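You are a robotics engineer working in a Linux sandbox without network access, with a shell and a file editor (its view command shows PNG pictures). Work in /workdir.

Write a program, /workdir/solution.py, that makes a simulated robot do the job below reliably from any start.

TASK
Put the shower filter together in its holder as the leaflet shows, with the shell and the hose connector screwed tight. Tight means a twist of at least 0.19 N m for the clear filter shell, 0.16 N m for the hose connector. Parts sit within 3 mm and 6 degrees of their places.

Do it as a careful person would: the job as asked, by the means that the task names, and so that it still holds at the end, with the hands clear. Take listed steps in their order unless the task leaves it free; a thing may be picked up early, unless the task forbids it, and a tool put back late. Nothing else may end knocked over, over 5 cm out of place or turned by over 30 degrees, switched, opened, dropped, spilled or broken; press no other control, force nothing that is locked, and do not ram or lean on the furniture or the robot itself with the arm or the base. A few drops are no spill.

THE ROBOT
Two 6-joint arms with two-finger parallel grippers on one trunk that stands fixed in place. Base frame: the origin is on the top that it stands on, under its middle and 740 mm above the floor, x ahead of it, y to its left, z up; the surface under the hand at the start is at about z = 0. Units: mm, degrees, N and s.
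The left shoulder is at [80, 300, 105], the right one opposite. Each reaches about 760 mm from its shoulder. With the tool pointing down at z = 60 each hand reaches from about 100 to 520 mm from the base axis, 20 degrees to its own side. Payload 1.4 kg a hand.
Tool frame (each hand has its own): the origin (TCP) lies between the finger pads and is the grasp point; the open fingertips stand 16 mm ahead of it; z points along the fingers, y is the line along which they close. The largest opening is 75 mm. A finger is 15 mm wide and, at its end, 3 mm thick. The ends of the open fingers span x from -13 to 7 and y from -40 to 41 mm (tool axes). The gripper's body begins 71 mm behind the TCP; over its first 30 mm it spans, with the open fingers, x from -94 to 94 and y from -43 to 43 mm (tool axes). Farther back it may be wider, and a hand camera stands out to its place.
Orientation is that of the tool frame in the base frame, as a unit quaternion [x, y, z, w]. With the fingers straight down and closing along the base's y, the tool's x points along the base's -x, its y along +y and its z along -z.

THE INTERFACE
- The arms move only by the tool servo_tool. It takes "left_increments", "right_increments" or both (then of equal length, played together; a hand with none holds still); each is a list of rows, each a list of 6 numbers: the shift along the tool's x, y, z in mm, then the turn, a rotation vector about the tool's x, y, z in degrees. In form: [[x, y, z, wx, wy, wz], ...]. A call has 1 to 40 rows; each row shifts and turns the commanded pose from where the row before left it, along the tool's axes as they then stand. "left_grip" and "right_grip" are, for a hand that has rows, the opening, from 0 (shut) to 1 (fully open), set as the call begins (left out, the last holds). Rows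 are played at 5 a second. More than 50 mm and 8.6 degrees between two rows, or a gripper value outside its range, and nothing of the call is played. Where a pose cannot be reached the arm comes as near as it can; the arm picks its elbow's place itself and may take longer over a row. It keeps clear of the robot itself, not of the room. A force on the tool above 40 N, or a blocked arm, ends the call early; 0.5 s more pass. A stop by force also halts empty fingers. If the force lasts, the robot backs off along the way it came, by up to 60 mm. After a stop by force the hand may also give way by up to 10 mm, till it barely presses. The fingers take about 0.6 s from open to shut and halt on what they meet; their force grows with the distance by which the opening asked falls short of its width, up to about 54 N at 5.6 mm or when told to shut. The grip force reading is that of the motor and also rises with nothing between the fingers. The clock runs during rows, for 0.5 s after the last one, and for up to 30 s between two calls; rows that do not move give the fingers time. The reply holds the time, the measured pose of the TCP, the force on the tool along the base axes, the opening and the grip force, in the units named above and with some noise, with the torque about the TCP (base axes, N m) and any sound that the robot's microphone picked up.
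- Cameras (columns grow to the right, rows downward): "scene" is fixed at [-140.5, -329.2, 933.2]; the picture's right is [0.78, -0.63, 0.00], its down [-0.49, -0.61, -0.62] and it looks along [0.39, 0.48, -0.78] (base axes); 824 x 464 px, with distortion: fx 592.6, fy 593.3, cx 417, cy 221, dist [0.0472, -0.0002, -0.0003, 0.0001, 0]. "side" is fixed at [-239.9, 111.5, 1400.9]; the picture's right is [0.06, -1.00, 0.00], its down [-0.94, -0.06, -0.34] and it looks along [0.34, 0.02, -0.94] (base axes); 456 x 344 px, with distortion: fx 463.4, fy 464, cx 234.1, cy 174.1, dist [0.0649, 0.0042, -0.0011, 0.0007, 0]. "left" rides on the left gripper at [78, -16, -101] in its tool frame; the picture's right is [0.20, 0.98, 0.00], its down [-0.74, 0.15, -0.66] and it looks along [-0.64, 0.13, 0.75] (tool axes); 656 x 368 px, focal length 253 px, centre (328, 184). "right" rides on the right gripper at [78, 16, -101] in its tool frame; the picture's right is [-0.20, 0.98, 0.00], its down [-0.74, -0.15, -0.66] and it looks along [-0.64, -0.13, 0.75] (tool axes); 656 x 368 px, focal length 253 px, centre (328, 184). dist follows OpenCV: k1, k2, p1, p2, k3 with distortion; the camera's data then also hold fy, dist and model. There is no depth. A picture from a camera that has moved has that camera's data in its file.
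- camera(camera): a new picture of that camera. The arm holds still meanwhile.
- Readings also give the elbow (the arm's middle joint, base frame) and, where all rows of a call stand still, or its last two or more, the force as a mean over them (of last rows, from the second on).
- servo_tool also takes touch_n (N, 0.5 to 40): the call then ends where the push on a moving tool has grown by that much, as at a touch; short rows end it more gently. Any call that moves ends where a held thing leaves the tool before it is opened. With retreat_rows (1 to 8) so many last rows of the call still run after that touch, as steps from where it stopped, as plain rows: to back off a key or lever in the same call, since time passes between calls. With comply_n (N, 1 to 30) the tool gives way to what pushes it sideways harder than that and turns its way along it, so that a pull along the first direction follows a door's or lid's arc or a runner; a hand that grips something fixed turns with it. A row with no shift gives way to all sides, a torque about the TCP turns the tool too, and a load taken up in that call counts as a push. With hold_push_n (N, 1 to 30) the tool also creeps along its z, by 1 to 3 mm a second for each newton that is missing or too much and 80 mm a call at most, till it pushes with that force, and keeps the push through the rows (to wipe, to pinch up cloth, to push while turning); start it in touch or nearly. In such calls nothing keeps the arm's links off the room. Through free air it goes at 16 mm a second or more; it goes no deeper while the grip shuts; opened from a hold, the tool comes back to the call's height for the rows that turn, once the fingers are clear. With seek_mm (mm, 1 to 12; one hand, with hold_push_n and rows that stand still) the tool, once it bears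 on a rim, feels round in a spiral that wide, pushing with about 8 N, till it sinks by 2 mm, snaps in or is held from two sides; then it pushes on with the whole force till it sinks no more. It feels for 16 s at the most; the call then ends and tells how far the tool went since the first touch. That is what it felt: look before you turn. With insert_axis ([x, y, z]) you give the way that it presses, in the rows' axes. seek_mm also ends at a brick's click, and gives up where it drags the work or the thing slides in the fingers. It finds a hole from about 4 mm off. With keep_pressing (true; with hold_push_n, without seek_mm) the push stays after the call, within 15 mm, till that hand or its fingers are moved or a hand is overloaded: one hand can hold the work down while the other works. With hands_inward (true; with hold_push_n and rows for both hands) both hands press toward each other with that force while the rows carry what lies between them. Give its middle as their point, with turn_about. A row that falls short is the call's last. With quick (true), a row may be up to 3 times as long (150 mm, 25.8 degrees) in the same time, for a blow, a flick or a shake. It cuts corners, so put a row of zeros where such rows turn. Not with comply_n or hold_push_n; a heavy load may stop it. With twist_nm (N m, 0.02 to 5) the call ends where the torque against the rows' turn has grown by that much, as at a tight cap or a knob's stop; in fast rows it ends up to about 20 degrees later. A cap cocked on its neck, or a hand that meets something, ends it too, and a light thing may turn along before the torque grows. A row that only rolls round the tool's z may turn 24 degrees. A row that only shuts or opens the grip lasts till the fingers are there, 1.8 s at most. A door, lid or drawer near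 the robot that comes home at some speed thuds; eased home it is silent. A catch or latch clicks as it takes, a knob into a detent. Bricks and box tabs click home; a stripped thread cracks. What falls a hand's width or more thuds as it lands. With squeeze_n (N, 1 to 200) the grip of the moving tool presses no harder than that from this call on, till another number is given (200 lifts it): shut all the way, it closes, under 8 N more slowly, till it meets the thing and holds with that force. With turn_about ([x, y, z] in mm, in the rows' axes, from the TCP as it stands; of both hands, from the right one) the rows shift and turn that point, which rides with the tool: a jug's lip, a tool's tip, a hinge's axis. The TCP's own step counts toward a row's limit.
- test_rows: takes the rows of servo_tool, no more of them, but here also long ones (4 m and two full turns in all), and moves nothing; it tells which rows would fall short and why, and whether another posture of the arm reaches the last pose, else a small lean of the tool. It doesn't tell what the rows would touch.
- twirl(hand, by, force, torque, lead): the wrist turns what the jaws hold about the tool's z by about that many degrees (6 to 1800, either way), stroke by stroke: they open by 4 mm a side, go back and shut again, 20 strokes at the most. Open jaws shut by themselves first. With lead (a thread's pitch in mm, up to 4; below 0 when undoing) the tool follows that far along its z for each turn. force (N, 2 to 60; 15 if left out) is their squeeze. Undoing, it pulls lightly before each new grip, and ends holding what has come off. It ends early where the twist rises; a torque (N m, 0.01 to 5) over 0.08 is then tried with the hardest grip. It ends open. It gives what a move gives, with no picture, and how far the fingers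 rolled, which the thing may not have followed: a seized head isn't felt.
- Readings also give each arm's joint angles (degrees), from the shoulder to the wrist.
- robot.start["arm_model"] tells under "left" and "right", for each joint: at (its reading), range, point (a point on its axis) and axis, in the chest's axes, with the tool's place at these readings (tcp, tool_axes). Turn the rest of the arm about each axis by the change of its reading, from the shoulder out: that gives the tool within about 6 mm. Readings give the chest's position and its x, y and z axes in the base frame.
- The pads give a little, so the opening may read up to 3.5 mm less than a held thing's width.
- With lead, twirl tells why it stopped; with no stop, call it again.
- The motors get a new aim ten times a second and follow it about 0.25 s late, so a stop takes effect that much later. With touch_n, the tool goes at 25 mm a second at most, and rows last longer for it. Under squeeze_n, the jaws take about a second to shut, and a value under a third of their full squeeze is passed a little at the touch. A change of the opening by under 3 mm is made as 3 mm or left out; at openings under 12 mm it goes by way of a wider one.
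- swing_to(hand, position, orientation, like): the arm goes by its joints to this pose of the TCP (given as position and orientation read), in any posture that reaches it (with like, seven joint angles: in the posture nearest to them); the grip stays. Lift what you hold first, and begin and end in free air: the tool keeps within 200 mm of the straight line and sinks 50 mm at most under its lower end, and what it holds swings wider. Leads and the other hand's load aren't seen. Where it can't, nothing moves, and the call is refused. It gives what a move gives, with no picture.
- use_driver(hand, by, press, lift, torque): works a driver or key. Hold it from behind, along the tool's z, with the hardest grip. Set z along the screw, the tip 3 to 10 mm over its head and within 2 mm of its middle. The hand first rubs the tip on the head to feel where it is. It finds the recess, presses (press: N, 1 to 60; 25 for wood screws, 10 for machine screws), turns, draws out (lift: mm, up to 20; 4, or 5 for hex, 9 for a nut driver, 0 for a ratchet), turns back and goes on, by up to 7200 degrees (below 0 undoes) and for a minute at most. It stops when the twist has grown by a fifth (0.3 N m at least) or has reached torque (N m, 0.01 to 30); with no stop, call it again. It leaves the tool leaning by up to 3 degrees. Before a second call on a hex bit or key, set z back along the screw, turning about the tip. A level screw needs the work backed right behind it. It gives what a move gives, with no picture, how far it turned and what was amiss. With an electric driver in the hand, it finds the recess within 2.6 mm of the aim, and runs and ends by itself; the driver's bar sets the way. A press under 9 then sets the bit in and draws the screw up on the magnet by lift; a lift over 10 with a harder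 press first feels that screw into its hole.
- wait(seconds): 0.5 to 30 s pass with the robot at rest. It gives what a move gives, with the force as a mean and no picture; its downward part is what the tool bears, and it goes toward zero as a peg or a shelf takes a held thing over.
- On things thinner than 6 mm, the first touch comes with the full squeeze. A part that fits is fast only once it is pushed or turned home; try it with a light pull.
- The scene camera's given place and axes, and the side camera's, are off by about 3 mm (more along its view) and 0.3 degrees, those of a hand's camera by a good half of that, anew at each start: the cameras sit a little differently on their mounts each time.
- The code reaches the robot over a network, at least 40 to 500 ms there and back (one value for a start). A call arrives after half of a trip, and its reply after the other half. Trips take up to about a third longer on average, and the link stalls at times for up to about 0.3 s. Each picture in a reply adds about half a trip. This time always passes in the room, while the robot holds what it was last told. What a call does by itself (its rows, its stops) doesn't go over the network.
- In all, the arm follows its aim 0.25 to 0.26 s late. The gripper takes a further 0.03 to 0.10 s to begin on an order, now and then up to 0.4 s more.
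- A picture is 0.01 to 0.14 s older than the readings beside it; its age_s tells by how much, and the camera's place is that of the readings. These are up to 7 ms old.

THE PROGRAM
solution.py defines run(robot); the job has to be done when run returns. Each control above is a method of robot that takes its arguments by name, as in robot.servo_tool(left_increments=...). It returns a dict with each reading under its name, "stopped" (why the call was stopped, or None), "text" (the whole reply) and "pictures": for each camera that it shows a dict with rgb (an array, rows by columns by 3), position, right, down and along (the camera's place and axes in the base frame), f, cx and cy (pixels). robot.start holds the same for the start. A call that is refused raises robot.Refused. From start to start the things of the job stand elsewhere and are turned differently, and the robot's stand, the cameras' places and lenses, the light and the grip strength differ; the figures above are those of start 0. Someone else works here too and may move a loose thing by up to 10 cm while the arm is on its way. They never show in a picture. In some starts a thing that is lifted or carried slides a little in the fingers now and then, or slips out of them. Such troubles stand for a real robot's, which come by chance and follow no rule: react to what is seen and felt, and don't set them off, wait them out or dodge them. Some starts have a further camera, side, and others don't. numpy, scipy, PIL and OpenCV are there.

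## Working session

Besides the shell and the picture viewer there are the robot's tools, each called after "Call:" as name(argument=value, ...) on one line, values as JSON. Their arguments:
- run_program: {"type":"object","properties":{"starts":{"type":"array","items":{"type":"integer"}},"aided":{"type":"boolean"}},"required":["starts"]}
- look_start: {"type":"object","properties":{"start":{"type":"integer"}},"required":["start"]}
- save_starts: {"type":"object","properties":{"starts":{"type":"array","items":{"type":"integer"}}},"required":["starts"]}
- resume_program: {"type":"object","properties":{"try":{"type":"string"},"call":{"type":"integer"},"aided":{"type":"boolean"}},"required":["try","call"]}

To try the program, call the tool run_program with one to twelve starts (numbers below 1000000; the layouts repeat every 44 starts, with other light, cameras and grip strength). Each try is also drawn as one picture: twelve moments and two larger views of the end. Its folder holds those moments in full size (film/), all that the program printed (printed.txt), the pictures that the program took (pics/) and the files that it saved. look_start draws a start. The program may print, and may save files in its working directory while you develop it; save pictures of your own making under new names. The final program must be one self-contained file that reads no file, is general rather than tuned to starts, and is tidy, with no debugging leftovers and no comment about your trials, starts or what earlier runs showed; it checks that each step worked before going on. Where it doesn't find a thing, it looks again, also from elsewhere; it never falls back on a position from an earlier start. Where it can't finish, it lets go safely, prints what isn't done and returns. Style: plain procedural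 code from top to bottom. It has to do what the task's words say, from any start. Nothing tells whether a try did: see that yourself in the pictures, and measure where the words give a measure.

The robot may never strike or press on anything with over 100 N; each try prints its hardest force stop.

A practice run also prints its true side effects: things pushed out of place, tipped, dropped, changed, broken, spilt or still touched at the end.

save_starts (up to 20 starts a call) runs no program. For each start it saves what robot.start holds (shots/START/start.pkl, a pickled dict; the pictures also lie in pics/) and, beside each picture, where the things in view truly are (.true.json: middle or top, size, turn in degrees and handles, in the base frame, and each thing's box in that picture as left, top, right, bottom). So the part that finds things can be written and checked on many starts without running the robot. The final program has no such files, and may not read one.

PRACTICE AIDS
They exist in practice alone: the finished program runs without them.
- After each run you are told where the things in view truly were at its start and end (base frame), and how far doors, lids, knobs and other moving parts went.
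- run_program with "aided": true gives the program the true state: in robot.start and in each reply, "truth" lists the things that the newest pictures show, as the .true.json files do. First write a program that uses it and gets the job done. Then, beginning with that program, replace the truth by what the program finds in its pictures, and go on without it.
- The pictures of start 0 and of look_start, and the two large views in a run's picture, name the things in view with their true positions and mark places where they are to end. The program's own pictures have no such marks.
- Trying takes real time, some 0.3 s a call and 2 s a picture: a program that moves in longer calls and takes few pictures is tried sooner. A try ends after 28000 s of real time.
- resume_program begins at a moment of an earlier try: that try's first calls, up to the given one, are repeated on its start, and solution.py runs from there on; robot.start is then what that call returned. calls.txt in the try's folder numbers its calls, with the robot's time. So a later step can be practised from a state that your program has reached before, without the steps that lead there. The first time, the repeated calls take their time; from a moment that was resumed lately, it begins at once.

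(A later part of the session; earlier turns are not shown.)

```bash
cd /workdir && cat lib/e_find.py
```

```text
# ---------------------------------------------------------------- finding things anywhere on the table

REACHABLE = np.array([[-40.0, -620.0], [640.0, 620.0]])
FOOT_PLATE = np.array([(x, y, z) for x in (22, 102) for y in (194, 406) for z in (0, 8)], float)
LEAFLET_CORNERS = LEAFLET * [(x, y, z) for x, z in ((-1, 0), (0.39, 1), (1, 0)) for y in (-1, 1)]
CIRCLE = turn(2, np.arange(0, 360, 15))[..., 0]


def hulls(name):
    """A thing's convex pieces, each as points."""
    if name == "leaflet":
        return [LEAFLET_CORNERS]
    pieces = [np.vstack([r * CIRCLE + z * UP for z in (z0, z1)]) for r, z0, z1 in SHAPES[name].solids]
    if name == "holder":
        pieces.append(PLATE * [(x, y, z) for x in (-1, 1) for y in (-1, 1) for z in (0, 1)])
    return pieces


def paint(view, mask, pieces, pose, corner=(0, 0)):
    """Fills the outlines of convex pieces at a pose into a mask whose corner lies at that pixel."""
    for piece in pieces:
        seen = apply(inv(view.pose) @ pose, piece)
        if (seen[:, 2] > 20).sum() > 2:
            uv = (pixels(view, seen[seen[:, 2] > 20]) - corner).clip(-3000, 3000)
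            cv2.fillConvexPoly(mask, cv2.convexHull((8 * uv).round().astype(np.int32)), 1, shift=3)
    return mask


def robot_mask(view):
    """The pixels that show the robot itself."""
    mask = 1 - view.free
    balls = [MAST_BALLS]
    for hand in SIDE:
        paint(view, mask, [FOOT_PLATE * [1, SIDE[hand], 1]], np.eye(4))
        balls.append(stand_balls(hand))
        middles, radii = arm_balls(hand, true_joints(hand), job.arms[hand].opening, job.arms[hand].load)
        balls.append(np.c_[middles, radii][-8 if hand == view.camera else 0:])
    for *middle, r in np.vstack(balls):
        ray = middle - view.pose[:3, 3]
        across = np.linalg.svd(ray[None])[2][1:]
        if norm(ray) > r + 40:
            paint(view, mask, [middle + (r + 14) * CIRCLE[:, :2] @ across], np.eye(4))
    return mask


def on_table(view, uv, height):
    """Where the rays of pixels reach that height."""
    rays = np.concatenate([uv, np.ones_like(uv[..., :1])], -1) @ (view.pose[:3, :3] @ inv(view.lens)).T
    return view.pose[:3, 3] + rays * (height - view.pose[2, 3]) / np.minimum(rays[..., 2:], -1e-3)


def in_reach(places, more=0):
    return ((places[..., :2] > REACHABLE[0] - [0, more]) & (places[..., :2] < REACHABLE[1] + more)).all(-1)


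def ramp(value, zero, one):
    return np.clip((value - zero) / (one - zero), 0, 1).astype(np.float32)


def sort_colours(view):
    """Adds to a view how much each pixel looks like the table and like each thing."""
    rgb = cv2.GaussianBlur(view.rgb.astype(np.float32), (0, 0), 0.6) + 8
    light, blue = np.log(rgb.mean(-1)), np.log(rgb[..., 2] / rgb[..., 0])
    places = on_table(view, np.dstack(np.meshgrid(np.arange(light.shape[1]), np.arange(light.shape[0]))), 0.0)
    view.robot, view.beyond = robot_mask(view), ~in_reach(places, 60)
    table = ~view.beyond & (view.robot == 0) & (blue > 0.08)
    table &= blue > 0.75 * np.median(np.append(blue[table], 0.4))

    def relative(values):
        usual = np.median(np.append(values[table], 0.4))
        return values - (cv2.blur(values * table, (101, 101)) + 0.02 * usual) / (cv2.blur(1.0 * table, (101, 101)) + 0.02)

    light, blue = relative(light), relative(blue)
    rough = view.rough = np.sqrt(np.abs(cv2.blur(light ** 2, (5, 5)) - cv2.blur(light, (5, 5)) ** 2))
    view.table = ramp(blue, -0.19, -0.09) * ramp(light, -1.2, -0.8) * ramp(light, 0.55, 0.35)
    other, black = 1 - view.table, ramp(light, -0.95, -1.35)
    orange = cv2.dilate(ramp(blue, -0.65, -0.95) * ramp(light, -1.2, -0.7), np.ones((5, 5)))
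    plain = other * (1 - orange)
    busy = cv2.GaussianBlur(np.minimum(rough, 0.3), (0, 0), 2.2 * view.lens[0, 0] / max(view.pose[2, 3], 120))
    view.like = {"leaflet": other * (0.5 + 0.5 * ramp(light, -0.3, 0.1)),
                 "holder": plain * np.maximum(ramp(light, 0.0, -0.3), 0.6 * ramp(rough, 0.1, 0.25)),
                 "strainer": other * (0.3 + 0.7 * orange) * (1 - black),
                 "core": np.maximum(black, other * ramp(light, -0.6, -0.9)),
                 "sleeve": plain * np.maximum(ramp(blue, -0.27, -0.39) * ramp(light, -0.6, 0.0), 0.35),
                 "shell": np.maximum(other, ramp(blue, -0.05, -0.12)) * (1 - orange) * (1 - black)
                 * (0.7 + 0.3 * ramp(blue, -0.46, -0.36) * ramp(light, -0.7, -0.3)),
                 "connector": np.maximum(0.4 * plain * (1 - 0.6 * black), ramp(busy, 0.06, 0.17)) * (1 - orange)}
    view.table *= view.free


def evidence(view, name):
    """For each pixel, what speaks for its lying inside a thing's outline, and just outside it."""
    if not hasattr(view, "like"):
        sort_colours(view)
    taken = np.zeros_like(view.free)
    for other, pose in job.things.items():
        if other != name:
            paint(view, taken, hulls(other), pose)
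    open_ = (cv2.dilate(taken, np.ones((5, 5), np.uint8)) | view.robot | view.beyond) == 0
    like = view.like[name]
    return np.dstack([open_ * (1.4 * like - 0.4) * (1 - view.table * (like < 0.5)) - view.table * (like < 0.5),
                      -0.8 * open_ * (like + 1 - view.table) / 2]).astype(np.float32)


def match(view, gains, name, pose, slack):
    """How well a picture bears out a thing within so many mm of a pose (1 at best), and where it fits best."""
    pieces = hulls(name)
    points = np.vstack(pieces)
    middle = (points.min(0) + points.max(0)) / 2
    size, middle = norm(points - middle, axis=1).max(), apply(pose, middle[None])[0]
    ray = apply(inv(view.pose), middle[None])[0]
    if ray[2] < 0.5 * size + 20:
        return 0.0, pose
    cell = size / (36 if name == "leaflet" else 18)
    half, play = int(1.15 * size / cell) + 5, int(slack / cell) + 1
    swing = Rotation.align_vectors([ray], [UP])[0].as_matrix()
    aimed = SimpleNamespace(pose=view.pose @ frame(axes=swing),
                            lens=np.array([[norm(ray) / cell, 0, half + play], [0, norm(ray) / cell, half + play], [0, 0, 1]]))
    patch = cv2.warpPerspective(gains, aimed.lens @ swing.T @ inv(view.lens), (2 * (half + play) + 1,) * 2)
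    inside = paint(aimed, np.zeros((2 * half + 1,) * 2, np.uint8), pieces, pose, (play, play))
    rim = cv2.dilate(inside, np.ones((9, 9), np.uint8)) - cv2.dilate(inside, np.ones((3, 3), np.uint8))
    template = np.dstack([inside / inside.sum(), rim / max(rim.sum(), 1)]).astype(np.float32)
    shifts = np.hypot(*np.mgrid[-play:play + 1, -play:play + 1]) / play
    _, score, _, at = cv2.minMaxLoc(cv2.matchTemplate(patch, template, cv2.TM_CCORR) - 0.02 * shifts ** 2)
    return score, frame(on_table(aimed, np.array(at) + half, middle[2]) - middle) @ pose


def spots(view, gains, name):
    """The places on the table where a picture has the most of a thing's look."""
    if name == "leaflet":
        return [np.array([x, y, 0.0]) for x in (460, 560, 660) for y in range(-400, 401, 100)]
    part = SHAPES[name]
    width = 0.5 * part.radius * view.lens[0, 0] / max(1.25 * view.pose[2, 3], 150)
    heat, found = cv2.GaussianBlur(np.maximum(gains[..., 0], 0) ** 2, (0, 0), max(width, 1.5)), []
    for _ in range(8):
        _, top, _, at = cv2.minMaxLoc(heat)
        cv2.circle(heat, at, int(4 * width) + 2, 0, -1)
        if top > 0.08:
            found.append(on_table(view, np.array(at), min(part.height / 2, 30)) * [1, 1, 0])
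    return found


def grounded(name, pose):
    """The pose raised or lowered so that the part just touches the table."""
    return rise(-apply(pose, np.vstack(hulls(name)))[:, 2].min()) @ pose


def resting(name, lying):
    """A thing's poses on the table with its middle over the origin."""
    if name not in PARTS:
        return spin(np.arange(-32, 33, 8) if name == "leaflet" else np.arange(-90, 90, 10))
    pose = frame(axes=turn(1, lying * (123 if name == "strainer" else 90))) @ rise(-SHAPES[name].height / 2)
    return spin(np.arange(0, 360, 15) if lying else [0]) @ grounded(name, pose)


def middle_of(name, pose):
    return pose[:3, 3] + pose[:3, 2] * (SHAPES[name].height / 2 if name in SHAPES else 0)


def about_middle(name, pose, angle):
    """The pose turned about the upright line through the thing's middle."""
    middle = frame(middle_of(name, pose))
    return middle @ spin(angle) @ inv(middle) @ pose


def upright(pose):
    return pose[2, 2] > 0.9


def detect(name, views):
    """The pose of a thing that the pictures bear out best, and how well."""
    gains = [evidence(view, name) for view in views]
    rests = np.concatenate([resting(name, lying) for lying in (False, True)[:1 + (name in PARTS)]])
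    trials = []
    for view, gain in zip(views, gains):
        for spot in spots(view, gain, name):
            slack = 60 if name == "leaflet" else 0.4 * SHAPES[name].height + 8
            score, pose = max((match(view, gain, name, frame(spot) @ rest, slack) for rest in rests), key=lambda m: m[0])
            if score > 0.1 and in_reach(pose[:3, 3], 90 if name == "leaflet" else 0):
                trials.append((score, view, gain, pose))
    best, most = None, 0.0
    for _, view, gain, pose in sorted(trials, key=lambda t: -t[0])[:8]:
        for step in (3.0, 1.5):
            turned = [about_middle(name, pose, step * k) for k in (0, -1, 1)]
            pose = max((match(view, gain, name, p, 12) for p in turned), key=lambda m: m[0])[1]
        matches = [match(other, other_gain, name, pose, max(other.slack, view.slack)) for other, other_gain in zip(views, gains)]
        scores = np.array([score for score, _ in matches])
        if scores.sum() > most:
            weights = np.maximum(scores, 0) ** 3 / np.array([other.slack for other in views]) ** 2
            best, most = frame(np.average([p[:3, 3] for _, p in matches], 0, weights), pose[:3, :3]), scores.sum()
    return best, most


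def fit_on_table(view, name, pose):
    """Fits the edges of a loose part near a pose."""
    spread = [8, 8, 2.5, 0.5, 0.5, 0.01] if upright(pose) else [2.5, 8, 8, 8, 0.5, 0.01]
    trials = [about_middle(name, pose, angle) for angle in ((0,) if upright(pose) else (-5, 0, 5))]
    return locate(view, name, pose, spread, 8, trials)


def fit_leaning(view, name, pose):
    """Fits the edges of a loose part that may lean on something or rest on the holder's plate."""
    middle = frame(middle_of(name, pose))
    leans = [spin(way) @ frame(axes=turn(0, lean)) @ spin(-way) for way in range(0, 360, 45) for lean in (12, 28)]
    trials = [grounded(name, middle @ lean @ inv(middle) @ pose) for lean in leans] + [rise(PLATE[2]) @ pose]
    return locate(view, name, pose, [20, 20, 20, 20, 20, 0.01], 22, trials)


def see_part(view, name, slack):
    """Measures a loose part within so many mm of where it is thought to be. Returns how well it is borne out."""
    score, pose = match(view, evidence(view, name), name, job.things[name], slack)
    fit = max((fit_on_table(view, name, start) for start in (pose, job.things[name])), key=lambda fit: fit.support)
    print("   see_part", name, round(score, 2), round(fit.support, 2))
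    merit = max(score + fit.support, 2.2 * fit.support if fit.points > 50 else -1)
    if merit > 0.5:
        job.things[name] = fit.pose if fit.support > 0.12 else pose
    return merit


def glitter(view, pose):
    """How much glitters where the shell at this pose has its metal band and its threaded stub."""
    rings = [(r * CIRCLE + z * UP) for r, z in ((28.5, 86.5), (6.0, 93.0), (6.0, 98.0))]
    shares = []
    for points in (rings[0], np.vstack(rings[1:])):
        seen = apply(inv(view.pose) @ pose, points)
        u, v = pixels(view, seen[usable(view, seen)]).round().astype(int).T
        shares.append(ramp(view.rough[v, u], 0.06, 0.2).sum() / max(len(u), 8))
    return np.mean(shares)


def recognise(view, name):
    """Seeks a part in the whole of a close picture, standing, lying or leaning. Returns whether it is there."""
    gains, (pose, score) = evidence(view, name), detect(name, [view])
    guesses = [job.things[name]]
    if score > 0.2:
        place = frame(middle_of(name, pose) * [1, 1, 0])
        lying = max((match(view, gains, name, place @ rest, 15) for rest in resting(name, True)), key=lambda m: m[0])[1]
        guesses += [place @ resting(name, False)[0], lying, about_middle(name, lying, 180)]
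    ranked = []
    for guess in guesses:
        fit = fit_on_table(view, name, match(view, gains, name, guess, 25)[1])
        leaning = fit_leaning(view, name, fit.pose)
        change = nudge_of(inv(fit.pose) @ leaning.pose)
        raised = leaning.pose[2, 3] - grounded(name, leaning.pose)[2, 3]
        if leaning.support > 1.25 * fit.support and -5 < raised < 16 and (norm(change[3:]) > 7 or raised > 6):
            fit = SimpleNamespace(pose=leaning.pose, support=leaning.support / 1.15)
        merit = match(view, gains, name, fit.pose, 2)[0] + 1.5 * fit.support
        ranked.append((merit + (0.6 * glitter(view, fit.pose) if name == "shell" else 0.05 * upright(guess)), fit.pose))
        print("   guess", np.round([ranked[-1][0], merit, fit.support], 2), middle_of(name, fit.pose).round(), fit.pose[:3, 2].round(1))
    merit, pose = max(ranked, key=lambda r: r[0])
    if merit > 0.85:
        job.things[name] = pose
    return merit > 0.85


def inspect(name, hand):
    """Has a close look at a part, and at its neighbours. Returns whether it is there."""
    for _ in range(3):
        middle = middle_of(name, job.things[name])
        q = viewpoint(hand, middle, 170)
        if q is None:
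            hand = other_hand(hand)
            continue
        park(other_hand(hand))
        travel(hand, q, FULL_OPENING)
        view = look(hand)
        for other in PARTS:
            if other in job.things and other != name and other not in job.seated and upright(job.things[other]):
                see_part(view, other, 16)
        if not recognise(view, name):
            break
        if norm(middle_of(name, job.things[name]) - middle) < 35:
            return True
    del job.things[name]
    return False


def fixed_views():
    """The pictures of the fixed cameras, with both arms out of the way."""
    for hand in SIDE:
        park(hand)
    return [look(camera) for camera in job.cameras]


def survey_views(near):
    """Yields pictures of the whole table from the raised hands, beginning near a place."""
    stations = [(hand, RAISED + [swing * SIDE[hand], 0, 0, 0, -38 * way * SIDE[hand], 90 * way * SIDE[hand]])
                for hand in SIDE for swing, way in ((-75, 1), (-35, 1), (10, 1), (55, -1), (-100, -1), (-55, -1), (-10, -1))]
    for hand, q in sorted(stations, key=lambda s: norm(tool_pose(*s)[:2, 3] - near[:2])):
        park(other_hand(hand))
        travel(hand, q, FULL_OPENING)
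        yield look(hand)


def nearer_hand(place):
    return "left" if place[1] > 0 else "right"


def find(name):
    """Seeks a part with the fixed cameras, then with those of the hands, and has a close look at each likely spot."""
    near = job.last_seen.get(name, job.things["holder"][:3, 3])
    for views in chain([fixed_views()], ([view] for view in survey_views(near))):
        pose, score = detect(name, views)
        if score > 0.25:
            job.things[name] = pose
            if inspect(name, nearer_hand(pose[:3, 3])):
                return
    raise Trouble("the %s is nowhere to be seen" % name)


def note_things(views):
    """Enters what the pictures show of the things that are not known yet."""
    for name in ("leaflet", "holder", "strainer", "sleeve", "core", "shell", "connector"):
        if name not in job.things:
            pose, score = detect(name, views)
            if score > (0.5 if name == "holder" else 0.3 if name == "leaflet" else 0.4):
                job.things[name] = pose
                if name == "holder":
                    job.holder_guess, job.holder_doubt = pose, 0.6 * min(view.slack for view in views)


def survey():
    """Finds the things, and learns from the holder where the hands truly are."""
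    views = [make_view(job.robot.start["pictures"][camera], camera) for camera in job.cameras]
    for view in views:
        sort_colours(view)
    for hand in SIDE:
        follow(hand, joint_line(hand, [true_joints(hand), LIFTED, parked(hand)]))
    note_things(views + fixed_views())
    stations = survey_views(np.array([250.0, 0.0]))
    while not {"leaflet", "holder"} <= set(job.things) and (view := next(stations, None)):
        note_things([view])
    if "holder" not in job.things:
        raise Trouble("the holder is nowhere to be seen")
    first = nearer_hand(job.things["holder"][:3, 3])
    job.hands = [hand for hand in (first, other_hand(first)) if learn_arm(hand)]
    if not job.hands:
        raise Trouble("no hand's camera makes out the holder")
    if job.holder_doubt < 10:
        job.shift = frame(job.things["holder"][:3, 3] - job.holder_guess[:3, 3])
        job.things.update({name: job.shift @ pose for name, pose in job.things.items() if name != "holder"})
    for name in sorted(set(PARTS) & set(job.things), key=lambda name: -job.things[name][1, 3]):
        inspect(name, nearer_hand(job.things[name][:3, 3]))
```

```bash
cd /workdir && sed -n 1,300p lib/f_job.py
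```

```text
# ---------------------------------------------------------------- planning a grip

TILTS = np.array([15, 20, 10, 25, 30, 0, 40, 45, 50, 55, 60, 70, 80, 90, 105, 120, 135, -10, -20, -30, -40, -50, -60, -75,
                  -90, -110, -130])
AROUND = np.arange(0, 360, 10)
STANDOFF = 50.0
EMPTY = 6.0


def grip_on(name, tilt):
    """The tool's pose on a part, leaning by so many degrees from the part's axis."""
    depth = PAD_MIDDLE + 3 * abs(np.sin(np.radians(tilt))) * UP
    return frame(SHAPES[name].hold * UP, turn(1, -tilt) @ DOWNWARD) @ frame(-depth)


def open_for(name):
    return min(SHAPES[name].width + 18, FULL_OPENING)


def awkwardness(hand, poses, opening, close):
    """The cost of each run of tool poses (runs by poses): near joint stops, near things, or twisted."""
    q = joints_for(hand, poses)
    room = joint_room(hand, q).min(1)
    cost = np.full(len(poses), np.inf)
    fit = (room > 2.5) & (poses[..., 2, 2].max(1) < 0.3)
    if fit.any():
        gap = clearance(hand, q[fit], opening, close=close).min(1)
        cost[fit] = (1.5 * np.maximum(10 - room[fit], 0) + 0.5 * np.maximum(16 - gap, 0) ** 2 + np.where(gap < 4.5, np.inf, 0)
                     + 0.4 * np.maximum(q[fit, -1, 1] - 35, 0) + 0.08 * np.abs(q[fit, -1, 4]) + 0.04 * np.abs(q[fit, -1, 5]))
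    return cost


def on_holder(pose):
    return norm(pose[:2, 3] - job.things["holder"][:2, 3]) < 25 and pose[2, 3] > 35


def best_grasp(hand, name, rests, grip, close=()):
    """The cheapest tool pose with this grip on a part at any of these resting poses, and its cost."""
    poses = (rests[:, None] @ spin(AROUND) @ grip).reshape(-1, 4, 4)
    poses = poses[np.abs(poses[:, 2, 1]) < 0.3]
    runs = np.stack([poses @ frame([0, 0, -STANDOFF]), rise(20.0) @ poses, poses], 1)
    close = [name, "table", *close] + (["holder"] + job.seated if on_holder(rests[0]) else [])
    costs = awkwardness(hand, runs, open_for(name), close) + 150 * np.abs(poses[:, 2, 1])
    return poses[costs.argmin()], costs.min()


def best_seating(hand, name, grip):
    """The cheapest tool pose with this grip on a part at its seat, and its cost. A screwed part needs room to turn."""
    part = SHAPES[name]
    poses = job.things["holder"] @ rise(part.seat) @ spin(AROUND) @ grip
    runs = rise(np.linspace(part.gates[0][0] - part.seat + 18, 0, 3)) @ poses[:, None]
    if name in SCREWED:
        turned = [np.roll(rise(part.thread) @ poses, steps, 0) for steps in (2, 4, 6, 8)]
        runs = np.concatenate([np.stack(turned, 1), runs], 1)
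    costs = awkwardness(hand, runs, open_for(name), ["holder"] + job.seated)
    return poses[costs.argmin()], costs.min()


def seating_cost(hand, name, tilt):
    leaning = 0.4 * abs(tilt - 15) + (25 if tilt < 0 else 0) + 4 * max(abs(tilt) - 25, 0)
    pose, cost = best_seating(hand, name, grip_on(name, tilt))
    return cost + leaning + np.fmax(joints_for(hand, pose)[1] - 35, 0)


def free_spots(name):
    """Free places on the table from which a hand can well take a standing part to its seat, with their costs."""
    places = np.array([(x, y, 0.0) for x in range(150, 451, 50) for y in range(-450, 451, 50)])
    room = np.min([distance_to(other, pose, places + 10 * UP) - (40 if other == "holder" else 0)
                   for other, pose in job.things.items() if other != name], 0)
    costs = np.full(len(places), np.inf)
    for hand in job.hands:
        seating, tilt = min((seating_cost(hand, name, tilt), tilt) for tilt in TILTS[:7])
        for i in np.flatnonzero((room > 70) & (np.abs(norm(places - foot(hand), axis=1) - 350) < 90)):
            costs[i] = min(costs[i], seating + best_grasp(hand, name, frame(places[i:i + 1]), grip_on(name, tilt))[1])
    costs += 0.5 * np.maximum(140 - room, 0) + 0.02 * norm(places - job.things["holder"][:3, 3], axis=1)
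    return [(places[i], costs[i]) for i in np.argsort(costs) if np.isfinite(costs[i])]


def best_parking(hand, name, grip, spots):
    """Where a part in this grip is best put down: standing, leaning so that it rights itself, or else lying."""
    best, least = None, np.inf
    ways = [(resting(name, False), 0)]
    ways += [(spin(AROUND[::3]) @ grounded(name, frame(axes=turn(1, lean))), 20 + lean) for lean in SHAPES[name].leans]
    ways += [(spin([angle, -angle]) @ resting(name, True)[0], 120 + 0.3 * angle) for angle in (10, 45, 90)]
    spots = [spot for spot in spots if 230 < norm(spot[0] - foot(hand)) < 500][:10]
    for rests, penalty in ways:
        for place, cost in spots:
            if cost + penalty < least:
                facing = frame(place) @ spin(np.degrees(np.arctan2(*(foot(hand) - place)[1::-1])))
                pose, more = best_grasp(hand, name, facing @ rests, grip)
                if cost + penalty + more < least:
                    best, least = pose, cost + penalty + more
    return best, least


def plan_grip(name, direct=True, close=()):
    """How best to take a part: straight to its seat, or first to a spot on the table from where that is easier."""
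    rests = job.things[name][None]
    if name in ("core", "sleeve") and not upright(rests[0]):
        rests = np.stack([rests[0], rests[0] @ frame(SHAPES[name].height * UP, DOWNWARD)])
    grasps = [(hand, tilt, *best_grasp(hand, name, rests, grip_on(name, tilt), close))
              for hand in job.hands for tilt in TILTS]
    grasps = [(hand, tilt, pose, cost + sum(10 + 30 * (abs(tilt - then) < 12) for missed, then in job.misses[name] if missed == hand))
              for hand, tilt, pose, cost in grasps if np.isfinite(cost)]
    grasps.sort(key=lambda grasp: grasp[3])
    plan = SimpleNamespace(cost=np.inf)
    for hand, tilt, pose, cost in grasps:
        if direct and cost < plan.cost and (cost := cost + seating_cost(hand, name, tilt)) < plan.cost:
            plan = SimpleNamespace(cost=cost, hand=hand, tilt=tilt, pose=pose, direct=True)
    if plan.cost > 60:
        spots = free_spots(name)
        for hand, tilt, pose, cost in grasps:
            cost += 25 + 0.1 * abs(tilt - 15)
            if cost < plan.cost and (cost := cost + best_parking(hand, name, grip_on(name, tilt), spots)[1]) < plan.cost:
                plan = SimpleNamespace(cost=cost, hand=hand, tilt=tilt, pose=pose, direct=False)
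    return plan


# ---------------------------------------------------------------- taking a part and putting it down

def load_pose(hand):
    return true_tool(hand) @ job.arms[hand].load[1]


def see_load(view):
    """Measures how the part sits in the fingers, where it may have slid or turned."""
    arm = job.arms[view.camera]
    name, held = arm.load
    if arm.opening < EMPTY:
        raise Trouble("the %s has slipped out of the fingers" % name)
    tool = view.pose @ inv(arm.mount @ nudge(arm.errors[3]))
    fits = []
    for angles, slides, spread in (((-10, 0, 10), [0], [3, 1.5, 2, 0.7, 3, 0.01]),
                                   (range(-30, 31, 10), range(-10, 41, 5), [8, 1.5, 25, 0.7, 15, 0.01])):
        trials = [tool @ frame(PAD_MIDDLE, turn(1, angle)) @ frame(-PAD_MIDDLE) @ held @ rise(-slide)
                  for angle in angles for slide in slides]
        fits.append(locate(view, name, tool @ held, spread, 12, trials))
    fit = fits[int(fits[1].support > 1.08 * fits[0].support)]
    if fit.support < 0.1:
        raise Trouble("the %s cannot be made out in the fingers" % name)
    arm.load = name, inv(tool) @ fit.pose


def confirm(hand, name, slack):
    """Measures a loose part once more from where the hand is. Returns whether it is still in its place."""
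    view, before = look(hand), job.things[name]
    merit = see_part(view, name, slack)
    there = merit > 0.5 or recognise(view, name) or merit > -0.1
    there = there and norm(middle_of(name, job.things[name]) - middle_of(name, before)) < 14
    if there and merit <= 0.5:
        job.things[name] = before
    return there


def take(name, plan):
    """Picks a part up."""
    hand, part, arm = plan.hand, SHAPES[name], job.arms[plan.hand]
    job.things[name] = plan.pose @ inv(grip_on(name, plan.tilt))
    park(other_hand(hand))
    travel(hand, joints_for(hand, plan.pose @ frame([0, 0, -STANDOFF])), open_for(name), within=2.0)
    for back in (STANDOFF - 8, 0.0):
        if not on_holder(job.things[name]) and not confirm(hand, name, 20 if back else 6):
            job.misses[name].append((hand, plan.tilt))
            if not back:
                withdraw(hand)
            raise Trouble("the %s has moved" % name)
        pose = job.things[name] @ grip_on(name, plan.tilt)
        if back:
            glide(hand, pose @ frame([0, 0, -back]), within=2.0)
            glide(hand, pose, step=7.0)
    settle(hand, joints_for(hand, pose), 0.8)
    width = set_grip(hand, 0, part.squeeze, rows=7)
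    if not part.width - 5 < width < part.width + 3:
        job.misses[name].append((hand, plan.tilt))
        set_grip(hand, open_for(name))
        withdraw(hand)
        raise Trouble("the fingers missed the " + name)
    held = inv(true_tool(hand)) @ job.things.pop(name)
    held[1, 3] -= (held @ rise(part.hold))[1, 3]
    arm.load = name, held
    glide(hand, rise(20.0) @ true_tool(hand))
    see_load(look(hand))


def withdraw(hand):
    """Backs the open hand off what it stands round."""
    tool = true_tool(hand)
    ways = [tool @ frame([0, 0, -back]) for back in (40, 20)] + [rise(30.0) @ tool, rise(12.0) @ tool @ frame([0, 0, -12])]
    q = joints_for(hand, np.array(ways))
    merit = np.minimum(clearance(hand, q, job.arms[hand].opening), 8) + np.where(joint_room(hand, q) > 1, 0, -np.inf)
    if np.isfinite(merit.max()):
        glide(hand, ways[merit.argmax()])


def let_go(hand):
    name, pose = job.arms[hand].load[0], load_pose(hand)
    job.arms[hand].load = None
    job.things.setdefault(name, pose)
    set_grip(hand, SHAPES[name].width + (8 if name == "strainer" else 16), rows=5)
    withdraw(hand)


def put_down(hand):
    """Puts the load on a free spot of the table."""
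    name = job.arms[hand].load[0]
    pose, cost = best_parking(hand, name, inv(job.arms[hand].load[1]), free_spots(name))
    if not np.isfinite(cost):
        raise Trouble("there is no free spot for the " + name)
    rest = pose @ job.arms[hand].load[1]
    travel(hand, joints_for(hand, rise(20.0) @ pose))
    see_load(look(hand))
    pose = rest @ inv(job.arms[hand].load[1])
    glide(hand, rise(8.0) @ pose, step=5.0)
    dip(hand, rest[2, 3] - 7)
    job.things[name] = frame([*load_pose(hand)[:2, 3], rest[2, 3]], rest[:3, :3])
    let_go(hand)


# ---------------------------------------------------------------- seating a part

HOVER = 7.0


def heading_of(pose):
    return np.degrees(np.arctan2(-pose[0, 1], pose[1, 1]))


def tool_for(hand, place):
    """The tool's pose that holds the load upright with its foot at this place, turned as it is now."""
    return frame(place, turn(2, heading_of(load_pose(hand)))) @ inv(job.arms[hand].load[1])


def seat_of(name):
    return job.things["holder"] @ rise(SHAPES[name].seat)


def see_seated(view, name, up=1.2):
    """The fit of a part that is to sit in the holder."""
    return locate(view, name, seat_of(name), [1.2, 1.2, up, 0.3, 0.3, 0.01], 6)


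def line_up(hand, height, onto, within, offset):
    """Brings the load's foot just over the top of what it goes onto."""
    arm, shift = job.arms[hand], np.zeros(3)
    for attempt in range(5):
        view = look(hand)
        sight_holder(view)
        see_load(view)
        top = job.things["holder"][:3, 3] + height * UP
        if onto != "holder":
            fit = see_seated(view, onto)
            if fit.support > 0.2 and fit.points > 20:
                shift = (apply(fit.pose, SHAPES[onto].height * UP[None])[0] - top) * [1, 1, 0]
            elif fit.support < 0.08 and fit.points > 35 and not attempt:
                raise Trouble("the %s is not in its place" % onto)
        sweep = slopes_at(hand, arm.load[1][:3, 3])[:, 1]
        place = top + shift + offset + HOVER * sweep / sweep[2]
        off = -aside(hand, arm.load[1][:3, 3], place)[0]
        leaning = load_pose(hand)[2, 2] < np.cos(np.radians(1.8))
        print("   off", off.round(2), "tilt", np.degrees(load_pose(hand)[:2, 2]).round(1))
        if norm(off[:2]) < within and abs(off[2]) < 4 and not leaning:
            break
        if off[2] > 7 or leaning:
            glide(hand, tool_for(hand, place + 2 * UP), step=6.0)
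        trim(hand, arm.load[1][:3, 3], place, 0.75 * within, 3.0)
        print("   trimmed", -aside(hand, arm.load[1][:3, 3], place)[0].round(2))


def dip(hand, height):
    """Lowers or lifts the load's foot by the shoulder alone, which keeps it on its line. Returns the height reached."""
    fall = (height - load_pose(hand)[2, 3]) / slopes_at(hand, job.arms[hand].load[1][:3, 3])[2, 1]
    go(hand, true_joints(hand) + np.outer(np.linspace(0, fall, 7)[1:], np.eye(6)[1]), free=False)
    print("   dip", load_pose(hand)[:3, 3].round(1), height, job.reply.get(hand + "_mean force"))
    return load_pose(hand)[2, 3]


def lower(hand, height, step):
    """Lowers the load in steps along the holder's axis, till it is at that height or rests on something."""
    start, place = load_pose(hand)[:3, 3], job.things["holder"][:3, 3] + height * UP
    for goal in np.linspace(start, place, int(max(start[2] - height, 0) / step) + 2)[1:]:
        glide(hand, tool_for(hand, goal), step=4.0, free=False)
        print("   low", (load_pose(hand)[:3, 3] - goal).round(1), round(goal[2], 1), job.reply.get(hand + "_mean force"))
        if load_pose(hand)[2, 3] - goal[2] > 9:
            break


def pass_gate(hand, height, onto, within):
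    """Sets the load into or over what stands at that height; where it catches, tries again a little to the side."""
    name, part = job.arms[hand].load[0], SHAPES[job.arms[hand].load[0]]
    for offset in np.vstack([np.zeros((2, 3)), 1.3 * CIRCLE[[0, 12, 6, 18]]]):
        line_up(hand, height, onto, within, offset)
        reached = dip(hand, height - 8)
        if name in SCREWED and height == part.gates[-1][0]:
            if start_thread(hand):
                return
        elif height - part.seat < 8 or reached < height - 4 or dip(hand, height - 12) < height - 4:
            return
        dip(hand, height + HOVER + 2)
    raise Trouble("the %s does not go onto the %s" % (name, onto))
```

```bash
cd /workdir && sed -n 300,600p lib/f_job.py; cat devp/hook.py devp/wrap.py build.py
```

```text
def seat(hand):
    """Brings the load to its place in the holder and lets go of it."""
    arm = job.arms[hand]
    name, part = arm.load[0], SHAPES[arm.load[0]]
    pose, cost = best_seating(hand, name, inv(arm.load[1]))
    if not np.isfinite(cost):
        raise Trouble("the hand cannot reach the holder with the " + name)
    above = joints_for(hand, rise(part.gates[0][0] - part.seat + np.array([42, 34, 26, 18])) @ pose)
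    travel(hand, above[(joint_room(hand, above) > 2).argmax()])
    for number, (height, onto, within) in enumerate(part.gates):
        if number:
            lower(hand, height + HOVER + 3, 25.0)
        pass_gate(hand, height, onto, within)
    if name not in SCREWED:
        lower(hand, part.seat - 5, 12.0)
    job.things[name] = job.things["holder"] @ rise(part.seat + (part.thread if name in SCREWED else 0))
    job.seated.append(name)
    let_go(hand)


def coloured(view, name, pose):
    """How much a picture has a part's look where its upper half is at this pose."""
    if not hasattr(view, "like"):
        sort_colours(view)
    top = hulls(name)[-1]
    top[:, 2] = np.maximum(top[:, 2], SHAPES[name].height / 2)
    mask = paint(view, np.zeros_like(view.free), [top], pose) * view.free
    return (view.like[name] * mask).sum() / max(mask.sum(), 1)


def review_stack(view):
    """Checks which parts of the open stack are in their places. One that is not counts as loose again."""
    sight_holder(view)
    for name in PARTS[2::-1]:
        if name in job.things and name not in job.seated:
            continue
        fit = see_seated(view, name, 4.0)
        print("   review", name, round(fit.support, 2), round(coloured(view, name, fit.pose), 2), fit.pose[2, 3] - SHAPES[name].seat)
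        if fit.support > 0.25 and fit.pose[2, 3] < SHAPES[name].seat + 3 and coloured(view, name, fit.pose) > 0.5:
            job.seated = PARTS[:PARTS.index(name) + 1]
            job.things.update({part: seat_of(part) for part in job.seated})
            return
        if name in job.seated:
            job.seated.remove(name)
            trials = seat_of(name) @ rise(np.arange(0, SHAPES[name].gates[0][0] - SHAPES[name].seat + 5, 8.0))
            fit = max((locate(view, name, trial, [5, 5, 5, 6, 6, 0.01], 12) for trial in trials), key=lambda fit: fit.support)
            job.things[name] = fit.pose
            if fit.support > 0.25 and coloured(view, name, fit.pose) > 0.5:
                return
            del job.things[name]


def view_stack(hand):
    """A picture of what stands in the holder."""
    q = viewpoint(hand, job.things["holder"][:3, 3] + 70 * UP, 190)
    if q is None:
        raise Trouble("there is no view of the holder")
    park(other_hand(hand))
    travel(hand, q, FULL_OPENING)
    return look(hand)


# ---------------------------------------------------------------- screwing

def swing(hand, axis, grip, first, last, sink=(0.0, 0.0), step=6.0, **options):
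    """Turns the tool round an upright axis from one angle to another."""
    count = int(abs(last - first) / step) + 2
    path = joints_for(hand, axis @ rise(-np.linspace(*sink, count)) @ spin(np.linspace(first, last, count)) @ grip)[1:]
    if joint_room(hand, path).min() < -2:
        raise Trouble("the arm does not reach round the holder")
    return follow(hand, path, **options)


def start_thread(hand):
    """Turns the load onto its thread and tries it with a light pull. Returns whether it holds."""
    grip, pose = inv(job.arms[hand].load[1]), load_pose(hand)
    axis, angle = frame(pose[:3, 3]), heading_of(pose)
    swing(hand, axis, grip, angle, angle - 80, (4.0, 5.0), free=False)
    height = load_pose(hand)[2, 3]
    print("   started", load_pose(hand)[:3, 3].round(1), job.reply[hand + "_ft_torque"])
    if dip(hand, height + 11) < height + 4:
        return True
    swing(hand, rise(11.0) @ axis, grip, angle - 80, angle)
    return False


def plan_strokes(name):
    """The hand, grip, starting angle and span that suit best for screwing a part."""
    plans = []
    for hand in job.hands:
        for tilt in TILTS[:7]:
            poses = job.things["holder"] @ rise(SHAPES[name].seat) @ spin(-AROUND) @ grip_on(name, tilt)
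            runs = np.stack([rise(SHAPES[name].thread) @ poses, poses], 1)
            free = awkwardness(hand, runs, open_for(name), ["holder"] + job.seated) < 70
            steps = np.array([np.append(np.roll(free, -i), False).argmin() - 1 for i in range(len(free))])
            span = min(10 * steps.max(), 150)
            plans.append((span - 2 * abs(tilt - 10), hand, tilt, -AROUND[steps.argmax()] - (10 * steps.max() - span) / 2, span))
    _, hand, tilt, start, span = max(plans)
    if span < 30:
        raise Trouble("no hand has room to turn the " + name)
    return hand, grip_on(name, tilt), start, span


def tighten(hand, name, grip, start):
    """Turns a part on in small steps with the hardest grip. Returns whether it came tight."""
    for angle in start - np.arange(0, 40, 2.0):
        swing(hand, job.things[name], grip, angle, angle - 2.0, free=False, rest=2)
        print("   tight", angle - start, job.reply[hand + "_ft_torque"], job.reply[hand + "_finger_force"], round(heading_of(inv(job.things[name]) @ true_tool(hand) @ inv(grip)) - start, 1) % 360 - 360)
        if job.reply[hand + "_ft_torque"][2] > SHAPES[name].tight:
            return True
    return False


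def screw(name):
    """Screws a part down stroke by stroke, till it is tight."""
    part = SHAPES[name]
    hand, grip, start, span = plan_strokes(name)
    park(other_hand(hand))
    pose = job.things[name] @ spin(start) @ grip
    above = joints_for(hand, np.array([rise(lift) @ pose @ frame([0, 0, -back]) for lift, back in ((25, 20), (0, 40), (0, 20), (0, 0))]))
    travel(hand, above[(joint_room(hand, above) > 1).argmax()], open_for(name), within=2.0)
    sight_holder(look(hand))
    glide(hand, job.things[name] @ spin(start) @ grip)
    resists, done = False, False
    for _ in range(int(1.8 * 360 * part.thread / part.pitch / span) + 4):
        settle(hand, joints_for(hand, job.things[name] @ spin(start) @ grip), 1.5)
        if abs(set_grip(hand, 0, 200 if resists else part.running, rows=6) - part.width + 1) > 4:
            break
        if resists:
            done = resists = tighten(hand, name, grip, start)
        else:
            resists = bool(swing(hand, job.things[name], grip, start, start - span, (0.0, 1.0), 5.0, free=False, twist_nm=0.15))
            resists |= job.reply[hand + "_ft_torque"][2] > 0.22
        turned = (start - heading_of(inv(job.things[name]) @ true_tool(hand) @ inv(grip)) + 90) % 360 - 90
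        print("  stroke", round(turned), resists, job.arms[hand].opening, job.reply[hand + "_finger_force"], job.reply[hand + "_ft_torque"], job.things[name][2, 3], (inv(job.things[name]) @ true_tool(hand) @ inv(grip))[:3, 3])
        job.things[name] = job.things["holder"] @ rise(max(job.things[name][2, 3] - part.pitch * turned / 360, part.seat))
        set_grip(hand, open_for(name), rows=4)
        if done:
            break
        swing(hand, job.things[name], grip, start - turned, start, step=8.0)
    set_grip(hand, open_for(name), rows=2)
    withdraw(hand)
    view = view_stack(hand)
    sight_holder(view)
    fit = locate(view, name, job.things[name], [1.5, 1.5, 6, 1, 1, 0.01], 14)
    if done and fit.support > 0.1 and fit.pose[2, 3] < part.seat + 3:
        job.things[name] = job.things["holder"] @ rise(part.seat)
        job.tight.append(name)
    elif fit.support < 0.1:
        job.seated.remove(name)
        del job.things[name]


# ---------------------------------------------------------------- the job

PATIENCE = 6


def way_out(name, direct):
    """For a part that no hand gets at: a neighbour to move first, or else a grip that wedges the fingertips in."""
    things = job.things
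    gaps = {other: norm(middle_of(other, things[other]) - middle_of(name, things[name]))
            for other in PARTS if other in things and other != name and other not in job.seated}
    near = [other for other in sorted(gaps, key=gaps.get) if gaps[other] < 170]
    job.things = {other: pose for other, pose in things.items() if other not in near}
    helps = np.isfinite(plan_grip(name, direct).cost)
    job.things = things
    for other, straight, close in [(other, False, ()) for other in near if helps] + [(name, direct, ["fingertips"])]:
        plan = plan_grip(other, straight, close)
        if np.isfinite(plan.cost):
            return other, plan
    raise Trouble("no hand can take the " + name)


def fetch(name, direct=True):
    """Finds a part, takes it and either seats it or puts it where it is easier to take."""
    if name in job.things and not on_holder(job.things[name]):
        plan = plan_grip(name, direct)
        job.last_seen[name] = job.things[name][:3, 3]
        inspect(name, plan.hand if np.isfinite(plan.cost) else nearer_hand(job.things[name][:3, 3]))
    if name not in job.things:
        find(name)
    plan = plan_grip(name, direct)
    if not np.isfinite(plan.cost):
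        name, plan = way_out(name, direct)
    print(" plan", name, plan.hand, plan.tilt, plan.direct, round(plan.cost), "upright" if upright(job.things[name]) else "lying")
    take(name, plan)
    if not plan.direct:
        put_down(plan.hand)
        return
    seat(plan.hand)
    if name not in SCREWED:
        review_stack(view_stack(plan.hand))


def crowded_parts():
    """The parts that would be hard to take once the parts before them stand in the holder."""
    loose, crowded = job.things, []
    for number, name in enumerate(PARTS):
        job.things = {other: pose for other, pose in loose.items() if other not in PARTS[:number]}
        job.seated = []
        now = plan_grip(name).cost
        job.seated = PARTS[:number]
        job.things.update({other: loose["holder"] @ rise(SHAPES[other].seat) for other in job.seated})
        if not plan_grip(name).cost < now + 45:
            crowded.append(name)
    job.things, job.seated = loose, []
    return crowded


def recover():
    """After a step that failed: frees the hands, and looks at what stands in the holder."""
    for hand, arm in job.arms.items():
        if arm.load:
            name = arm.load[0]
            job.last_seen[name] = load_pose(hand)[:3, 3]
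            if arm.opening < EMPTY:
                arm.load = None
                continue
            if on_holder(load_pose(hand)):
                glide(hand, tool_for(hand, job.things["holder"][:3, 3] + (SHAPES[name].gates[0][0] + 18) * UP), step=5.0)
            put_down(hand)
    if "shell" not in job.seated:
        review_stack(view_stack(job.hands[0]))


def attempt(step, *arguments):
    """Runs a step. Returns whether it went through."""
    try:
        step(*arguments)
        return True
    except (Trouble, job.robot.Refused) as trouble:
        print("Trouble:", trouble)
        job.troubles.append(str(trouble))
        return False


def make_room():
    """Moves the parts aside that the growing stack would shut in."""
    for _ in range(6):
        for name in PARTS:
            if name not in job.things:
                find(name)
        crowded = crowded_parts()
        if not crowded:
            break
        if not attempt(fetch, crowded[0], False):
            attempt(recover)


def assemble():
    for _ in range(30):
        loose = [name for name in PARTS if name not in job.seated]
        slack = [name for name in SCREWED if name in job.seated and name not in job.tight]
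        if not loose and not slack or job.troubles and job.troubles.count(job.troubles[-1]) >= PATIENCE:
            break
        if not (attempt(screw, slack[0]) if slack else attempt(fetch, loose[0])):
            attempt(recover)


def prepare(robot):
    job.robot, job.things, job.last_seen, job.seated, job.tight = robot, {}, {}, [], []
    job.cameras = [camera for camera in robot.start["pictures"] if camera not in SIDE]
    job.misses, job.troubles = {name: [] for name in PARTS}, []
    job.unknowns, job.shift, job.arms, job.hands = np.zeros(51), np.eye(4), {}, list(SIDE)
    for hand in SIDE:
        pose = read_pose(robot.start, hand)
        q = joints_for(hand, pose)
        job.arms[hand] = SimpleNamespace(q=q, aim=q, heading=np.zeros(6), drag=USUAL_DRAG.copy(), load=None,
                                         opening=robot.start[hand + "_grip_width"], errors=USUAL_ERRORS.copy(),
                                         mount=inv(pose) @ picture_pose(robot.start["pictures"][hand]), sightings=[], barred=[])


def run(robot):
    prepare(robot)
    if attempt(survey):
        attempt(make_room)
        assemble()
    for hand in SIDE:
        if job.arms[hand].load and not attempt(put_down, hand):
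            attempt(let_go, hand)
        attempt(park, hand)
    undone = ["the %s is not in place" % name for name in PARTS if name not in job.seated]
    undone += ["the %s is not tight" % name for name in SCREWED if name in job.seated and name not in job.tight]
    print("Not done: " + "; ".join(undone) if undone else "The filter is together and screwed tight.")
import pickle, time, sys, os, traceback
np.set_printoptions(precision=2, suppress=True, linewidth=200)
LOG = open('log.txt', 'w')
_print = print
def print(*a):
    _print('%6.1f' % (job.reply['time'] if hasattr(job, 'reply') else 0), *a, file=LOG); LOG.flush()
    if a and isinstance(a[0], str) and not a[0].startswith(' '): _print(*a)
SNAP = {}; REC = []; FITS = []; NPIC = [0]
class Wrap:
    def __init__(s, r): s.r = r; s.start = r.start; s.Refused = r.Refused
    def __getattr__(s, k):
        def f(**kw):
            out = getattr(s.r, k)(**kw)
            REC.append((k, kw, {a: b for a, b in out.items() if a != 'pictures'}))
            if k == 'camera':
                NPIC[0] = len(REC)
                SNAP[len(REC)] = pickle.dumps({a: b for a, b in vars(job).items() if a not in ('robot', 'reply')})
                for t in out.get('truth', []): TRUTH[t['name']] = t
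            if out.get('stopped') or 'out of reach' in out.get('text', '') or 'ound' in out.get('text', '') or 'hear' in out.get('text', ''): print('  REPLY', len(REC), out.get('stopped'), [l for l in out['text'].split('\n') if not l.startswith(('left_', 'right_', 'chest', 'time'))])
            return out
        return f
TRUTH = {}
def overlay(view, name, poses, others, size=330):
    uvs = [traced(view, name, p, others)[1] for p in poses]
    al = np.vstack(uvs + [pixels(view, apply(inv(view.pose) @ poses[-1], np.zeros((1, 3)))).clip(0, 300)][:0 if len(uvs[-1]) else 1])
    h, w = view.free.shape
    if not len(al): al = np.array([[0, 0], [w, h]])
    lo = np.maximum(al.min(0) - 12, 0).astype(int); hi = np.minimum(al.max(0) + 12, [w, h]).astype(int)
    sc = size / max(hi - lo)
    im = cv2.resize(np.ascontiguousarray(view.rgb[lo[1]:hi[1], lo[0]:hi[0], ::-1]), None, fx=sc, fy=sc, interpolation=cv2.INTER_CUBIC)
    for k, uv in enumerate(uvs):
        for p in (uv - lo + .5) * sc - .5: cv2.circle(im, (int(round(p[0])), int(round(p[1]))), 1, (0, 0, 255) if k == len(uvs) - 1 else (0, 255, 0), -1)
    return im
_locate = locate
def locate(view, name, expected, spread, reach, trials=None, others=None):
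    fit = _locate(view, name, expected, spread, reach, trials, others)
    oth = dict(in_view() if others is None else others)
    FITS.append(dict(pic=NPIC[0], name=name, camera=view.camera, vpose=view.pose, free=np.packbits(view.free), expected=expected, spread=spread, reach=reach, trials=trials, others=oth, pose=fit.pose, support=fit.support, caller=sys._getframe(1).f_code.co_name))
    print('  fit', len(FITS) - 1, 'pic', NPIC[0], view.camera, FITS[-1]['caller'], name, 'sup %.2f' % fit.support, fit.points, nudge_of(inv(expected) @ fit.pose).round(1), 'at', fit.pose[:3, 3].round(1))
    return fit
def dump():
    pickle.dump(dict(rec=REC, fits=FITS), open('log.pkl', 'wb'))
NAMES = {'filter strainer': 'strainer', 'carbon core': 'core', 'pleated sleeve': 'sleeve', 'clear filter shell': 'shell', 'hose connector': 'connector'}
def truepose(t):
    if t['name'] == 'leaflet': return frame([*t['centre'][:2], 0], turn(2, t['yaw'] + 90))
    if t['tilt'] < 5: return frame([*t['centre'][:2], 0])
    R = turn(2, t['yaw'] + 180) @ turn(1, 90)
    return frame(np.array(t['centre']) - R[:, 2] * SHAPES[NAMES[t['name']]].height / 2, R)
_run = run
_detect = detect
def detect(name, views):
    p, sc = _detect(name, views)
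    print('  detect', name, 'pic', NPIC[0], [v.camera for v in views], '%.2f' % sc, None if p is None else (middle_of(name, p).round(), p[:3, 2].round(1)), [(t['centre'], t['tilt']) for n, t in TRUTH.items() if NAMES.get(n, n) == name])
    return p, sc
def _traced(f):
    def g(*a, **k):
        print('  >>', f.__name__, [x for x in a if isinstance(x, (str, bool))], 'call', len(REC))
        return f(*a, **k)
    return g
for _n in 'take put_down seat screw recover find inspect review_stack learn_arm let_go'.split(): globals()[_n] = _traced(globals()[_n])
def run(robot):
    w = Wrap(robot)
    try: _run(w)
    except Exception: print(traceback.format_exc()[-1200:])
    print('  errors', {h: a.errors[0].round(1) for h, a in job.arms.items()}, job.things.get('holder', np.eye(4))[:3, 3], job.shift[:3, 3])
    pickle.dump(dict(snap=SNAP, rec=REC, fits=FITS, start={k: v for k, v in robot.start.items() if k != 'pictures'}), open('log.pkl', 'wb'))
PATIENCE = 2
def save_state():
    os.makedirs('state', exist_ok=True)
    pickle.dump({k: v for k, v in vars(job).items() if k not in ('robot', 'reply')}, open('state/%d.pkl' % (len(REC) + BASE), 'wb'))
BASE = 0
def _saving(f):
    def g(*a, **k):
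        save_state(); print('  STATE', len(REC) + BASE, a)
        return f(*a, **k)
    return g
_assemble = assemble
_recover = recover
def recover():
    _recover()
    if len(job.troubles) > 6: job.troubles += ['x'] * PATIENCE
fetch = _saving(fetch); screw = _saving(screw); seat = _saving(seat)
def resume(robot, rundir, call, then):
    global BASE
    BASE = call
    vars(job).update(pickle.load(open('/workdir/runs/%s/state/%d.pkl' % (rundir, call), 'rb')))
    job.robot = Wrap(robot); job.reply = dict(robot.start); job.reply.setdefault('time', 0)
    try: then()
    except Exception: print(traceback.format_exc()[-1200:])
    pickle.dump(dict(snap=SNAP, rec=REC, fits=FITS), open('log.pkl', 'wb'))
import sys,glob
files=sorted(glob.glob('/workdir/lib/[a-z]_*.py'))
extra=sys.argv[1:]
src=''.join(open(f).read() for f in files)+''.join('\n\n'+open(f).read() for f in extra)
open('/workdir/solution.py','w').write(src.rstrip()+'\n')
print(len(src.splitlines()),'lines')
```

```bash
cd /workdir && python3 build.py devp/hook.py devp/wrap.py && python3 -c "import solution" && cat lg.sh tt.py pv.py
```

```text
1803 lines
#!/bin/bash
# lg.sh RUN from to [all]: log lines between robot times
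awk -v a=$2 -v b=$3 '$1+0>=a && $1+0<=b' runs/$1/log.txt | ( [ -n "$4" ] && cat || grep -v "^ *[0-9.]*   fit \|  guess \|STATE" ) | cut -c1-190
import pickle,sys
L=pickle.load(open('runs/%s/log.pkl'%sys.argv[1],'rb'))
last={}
for i,(k,kw,out) in enumerate(L['rec']):
    for t in out.get('truth',[]):
        if sys.argv[2] in t['name']:
            v=(tuple(t['centre']),t['tilt'])
            if v!=last.get(t['name']): print(i+1,out.get('time'),t['name'],v,t['yaw']); last[t['name']]=v
from env import *
ims=[];lab=[]
for a in sys.argv[1:]:
    r,ks=a.split(':'); L=loadrun('runs/'+r)
    for k in ks.split(','):
        im=cv2.imread(L['files'][int(k)]+'.png'); ims.append(cv2.resize(im,(656,368))); lab.append(f'{r} {k}')
mont(ims,'v/a.png',2,labels=lab)
```

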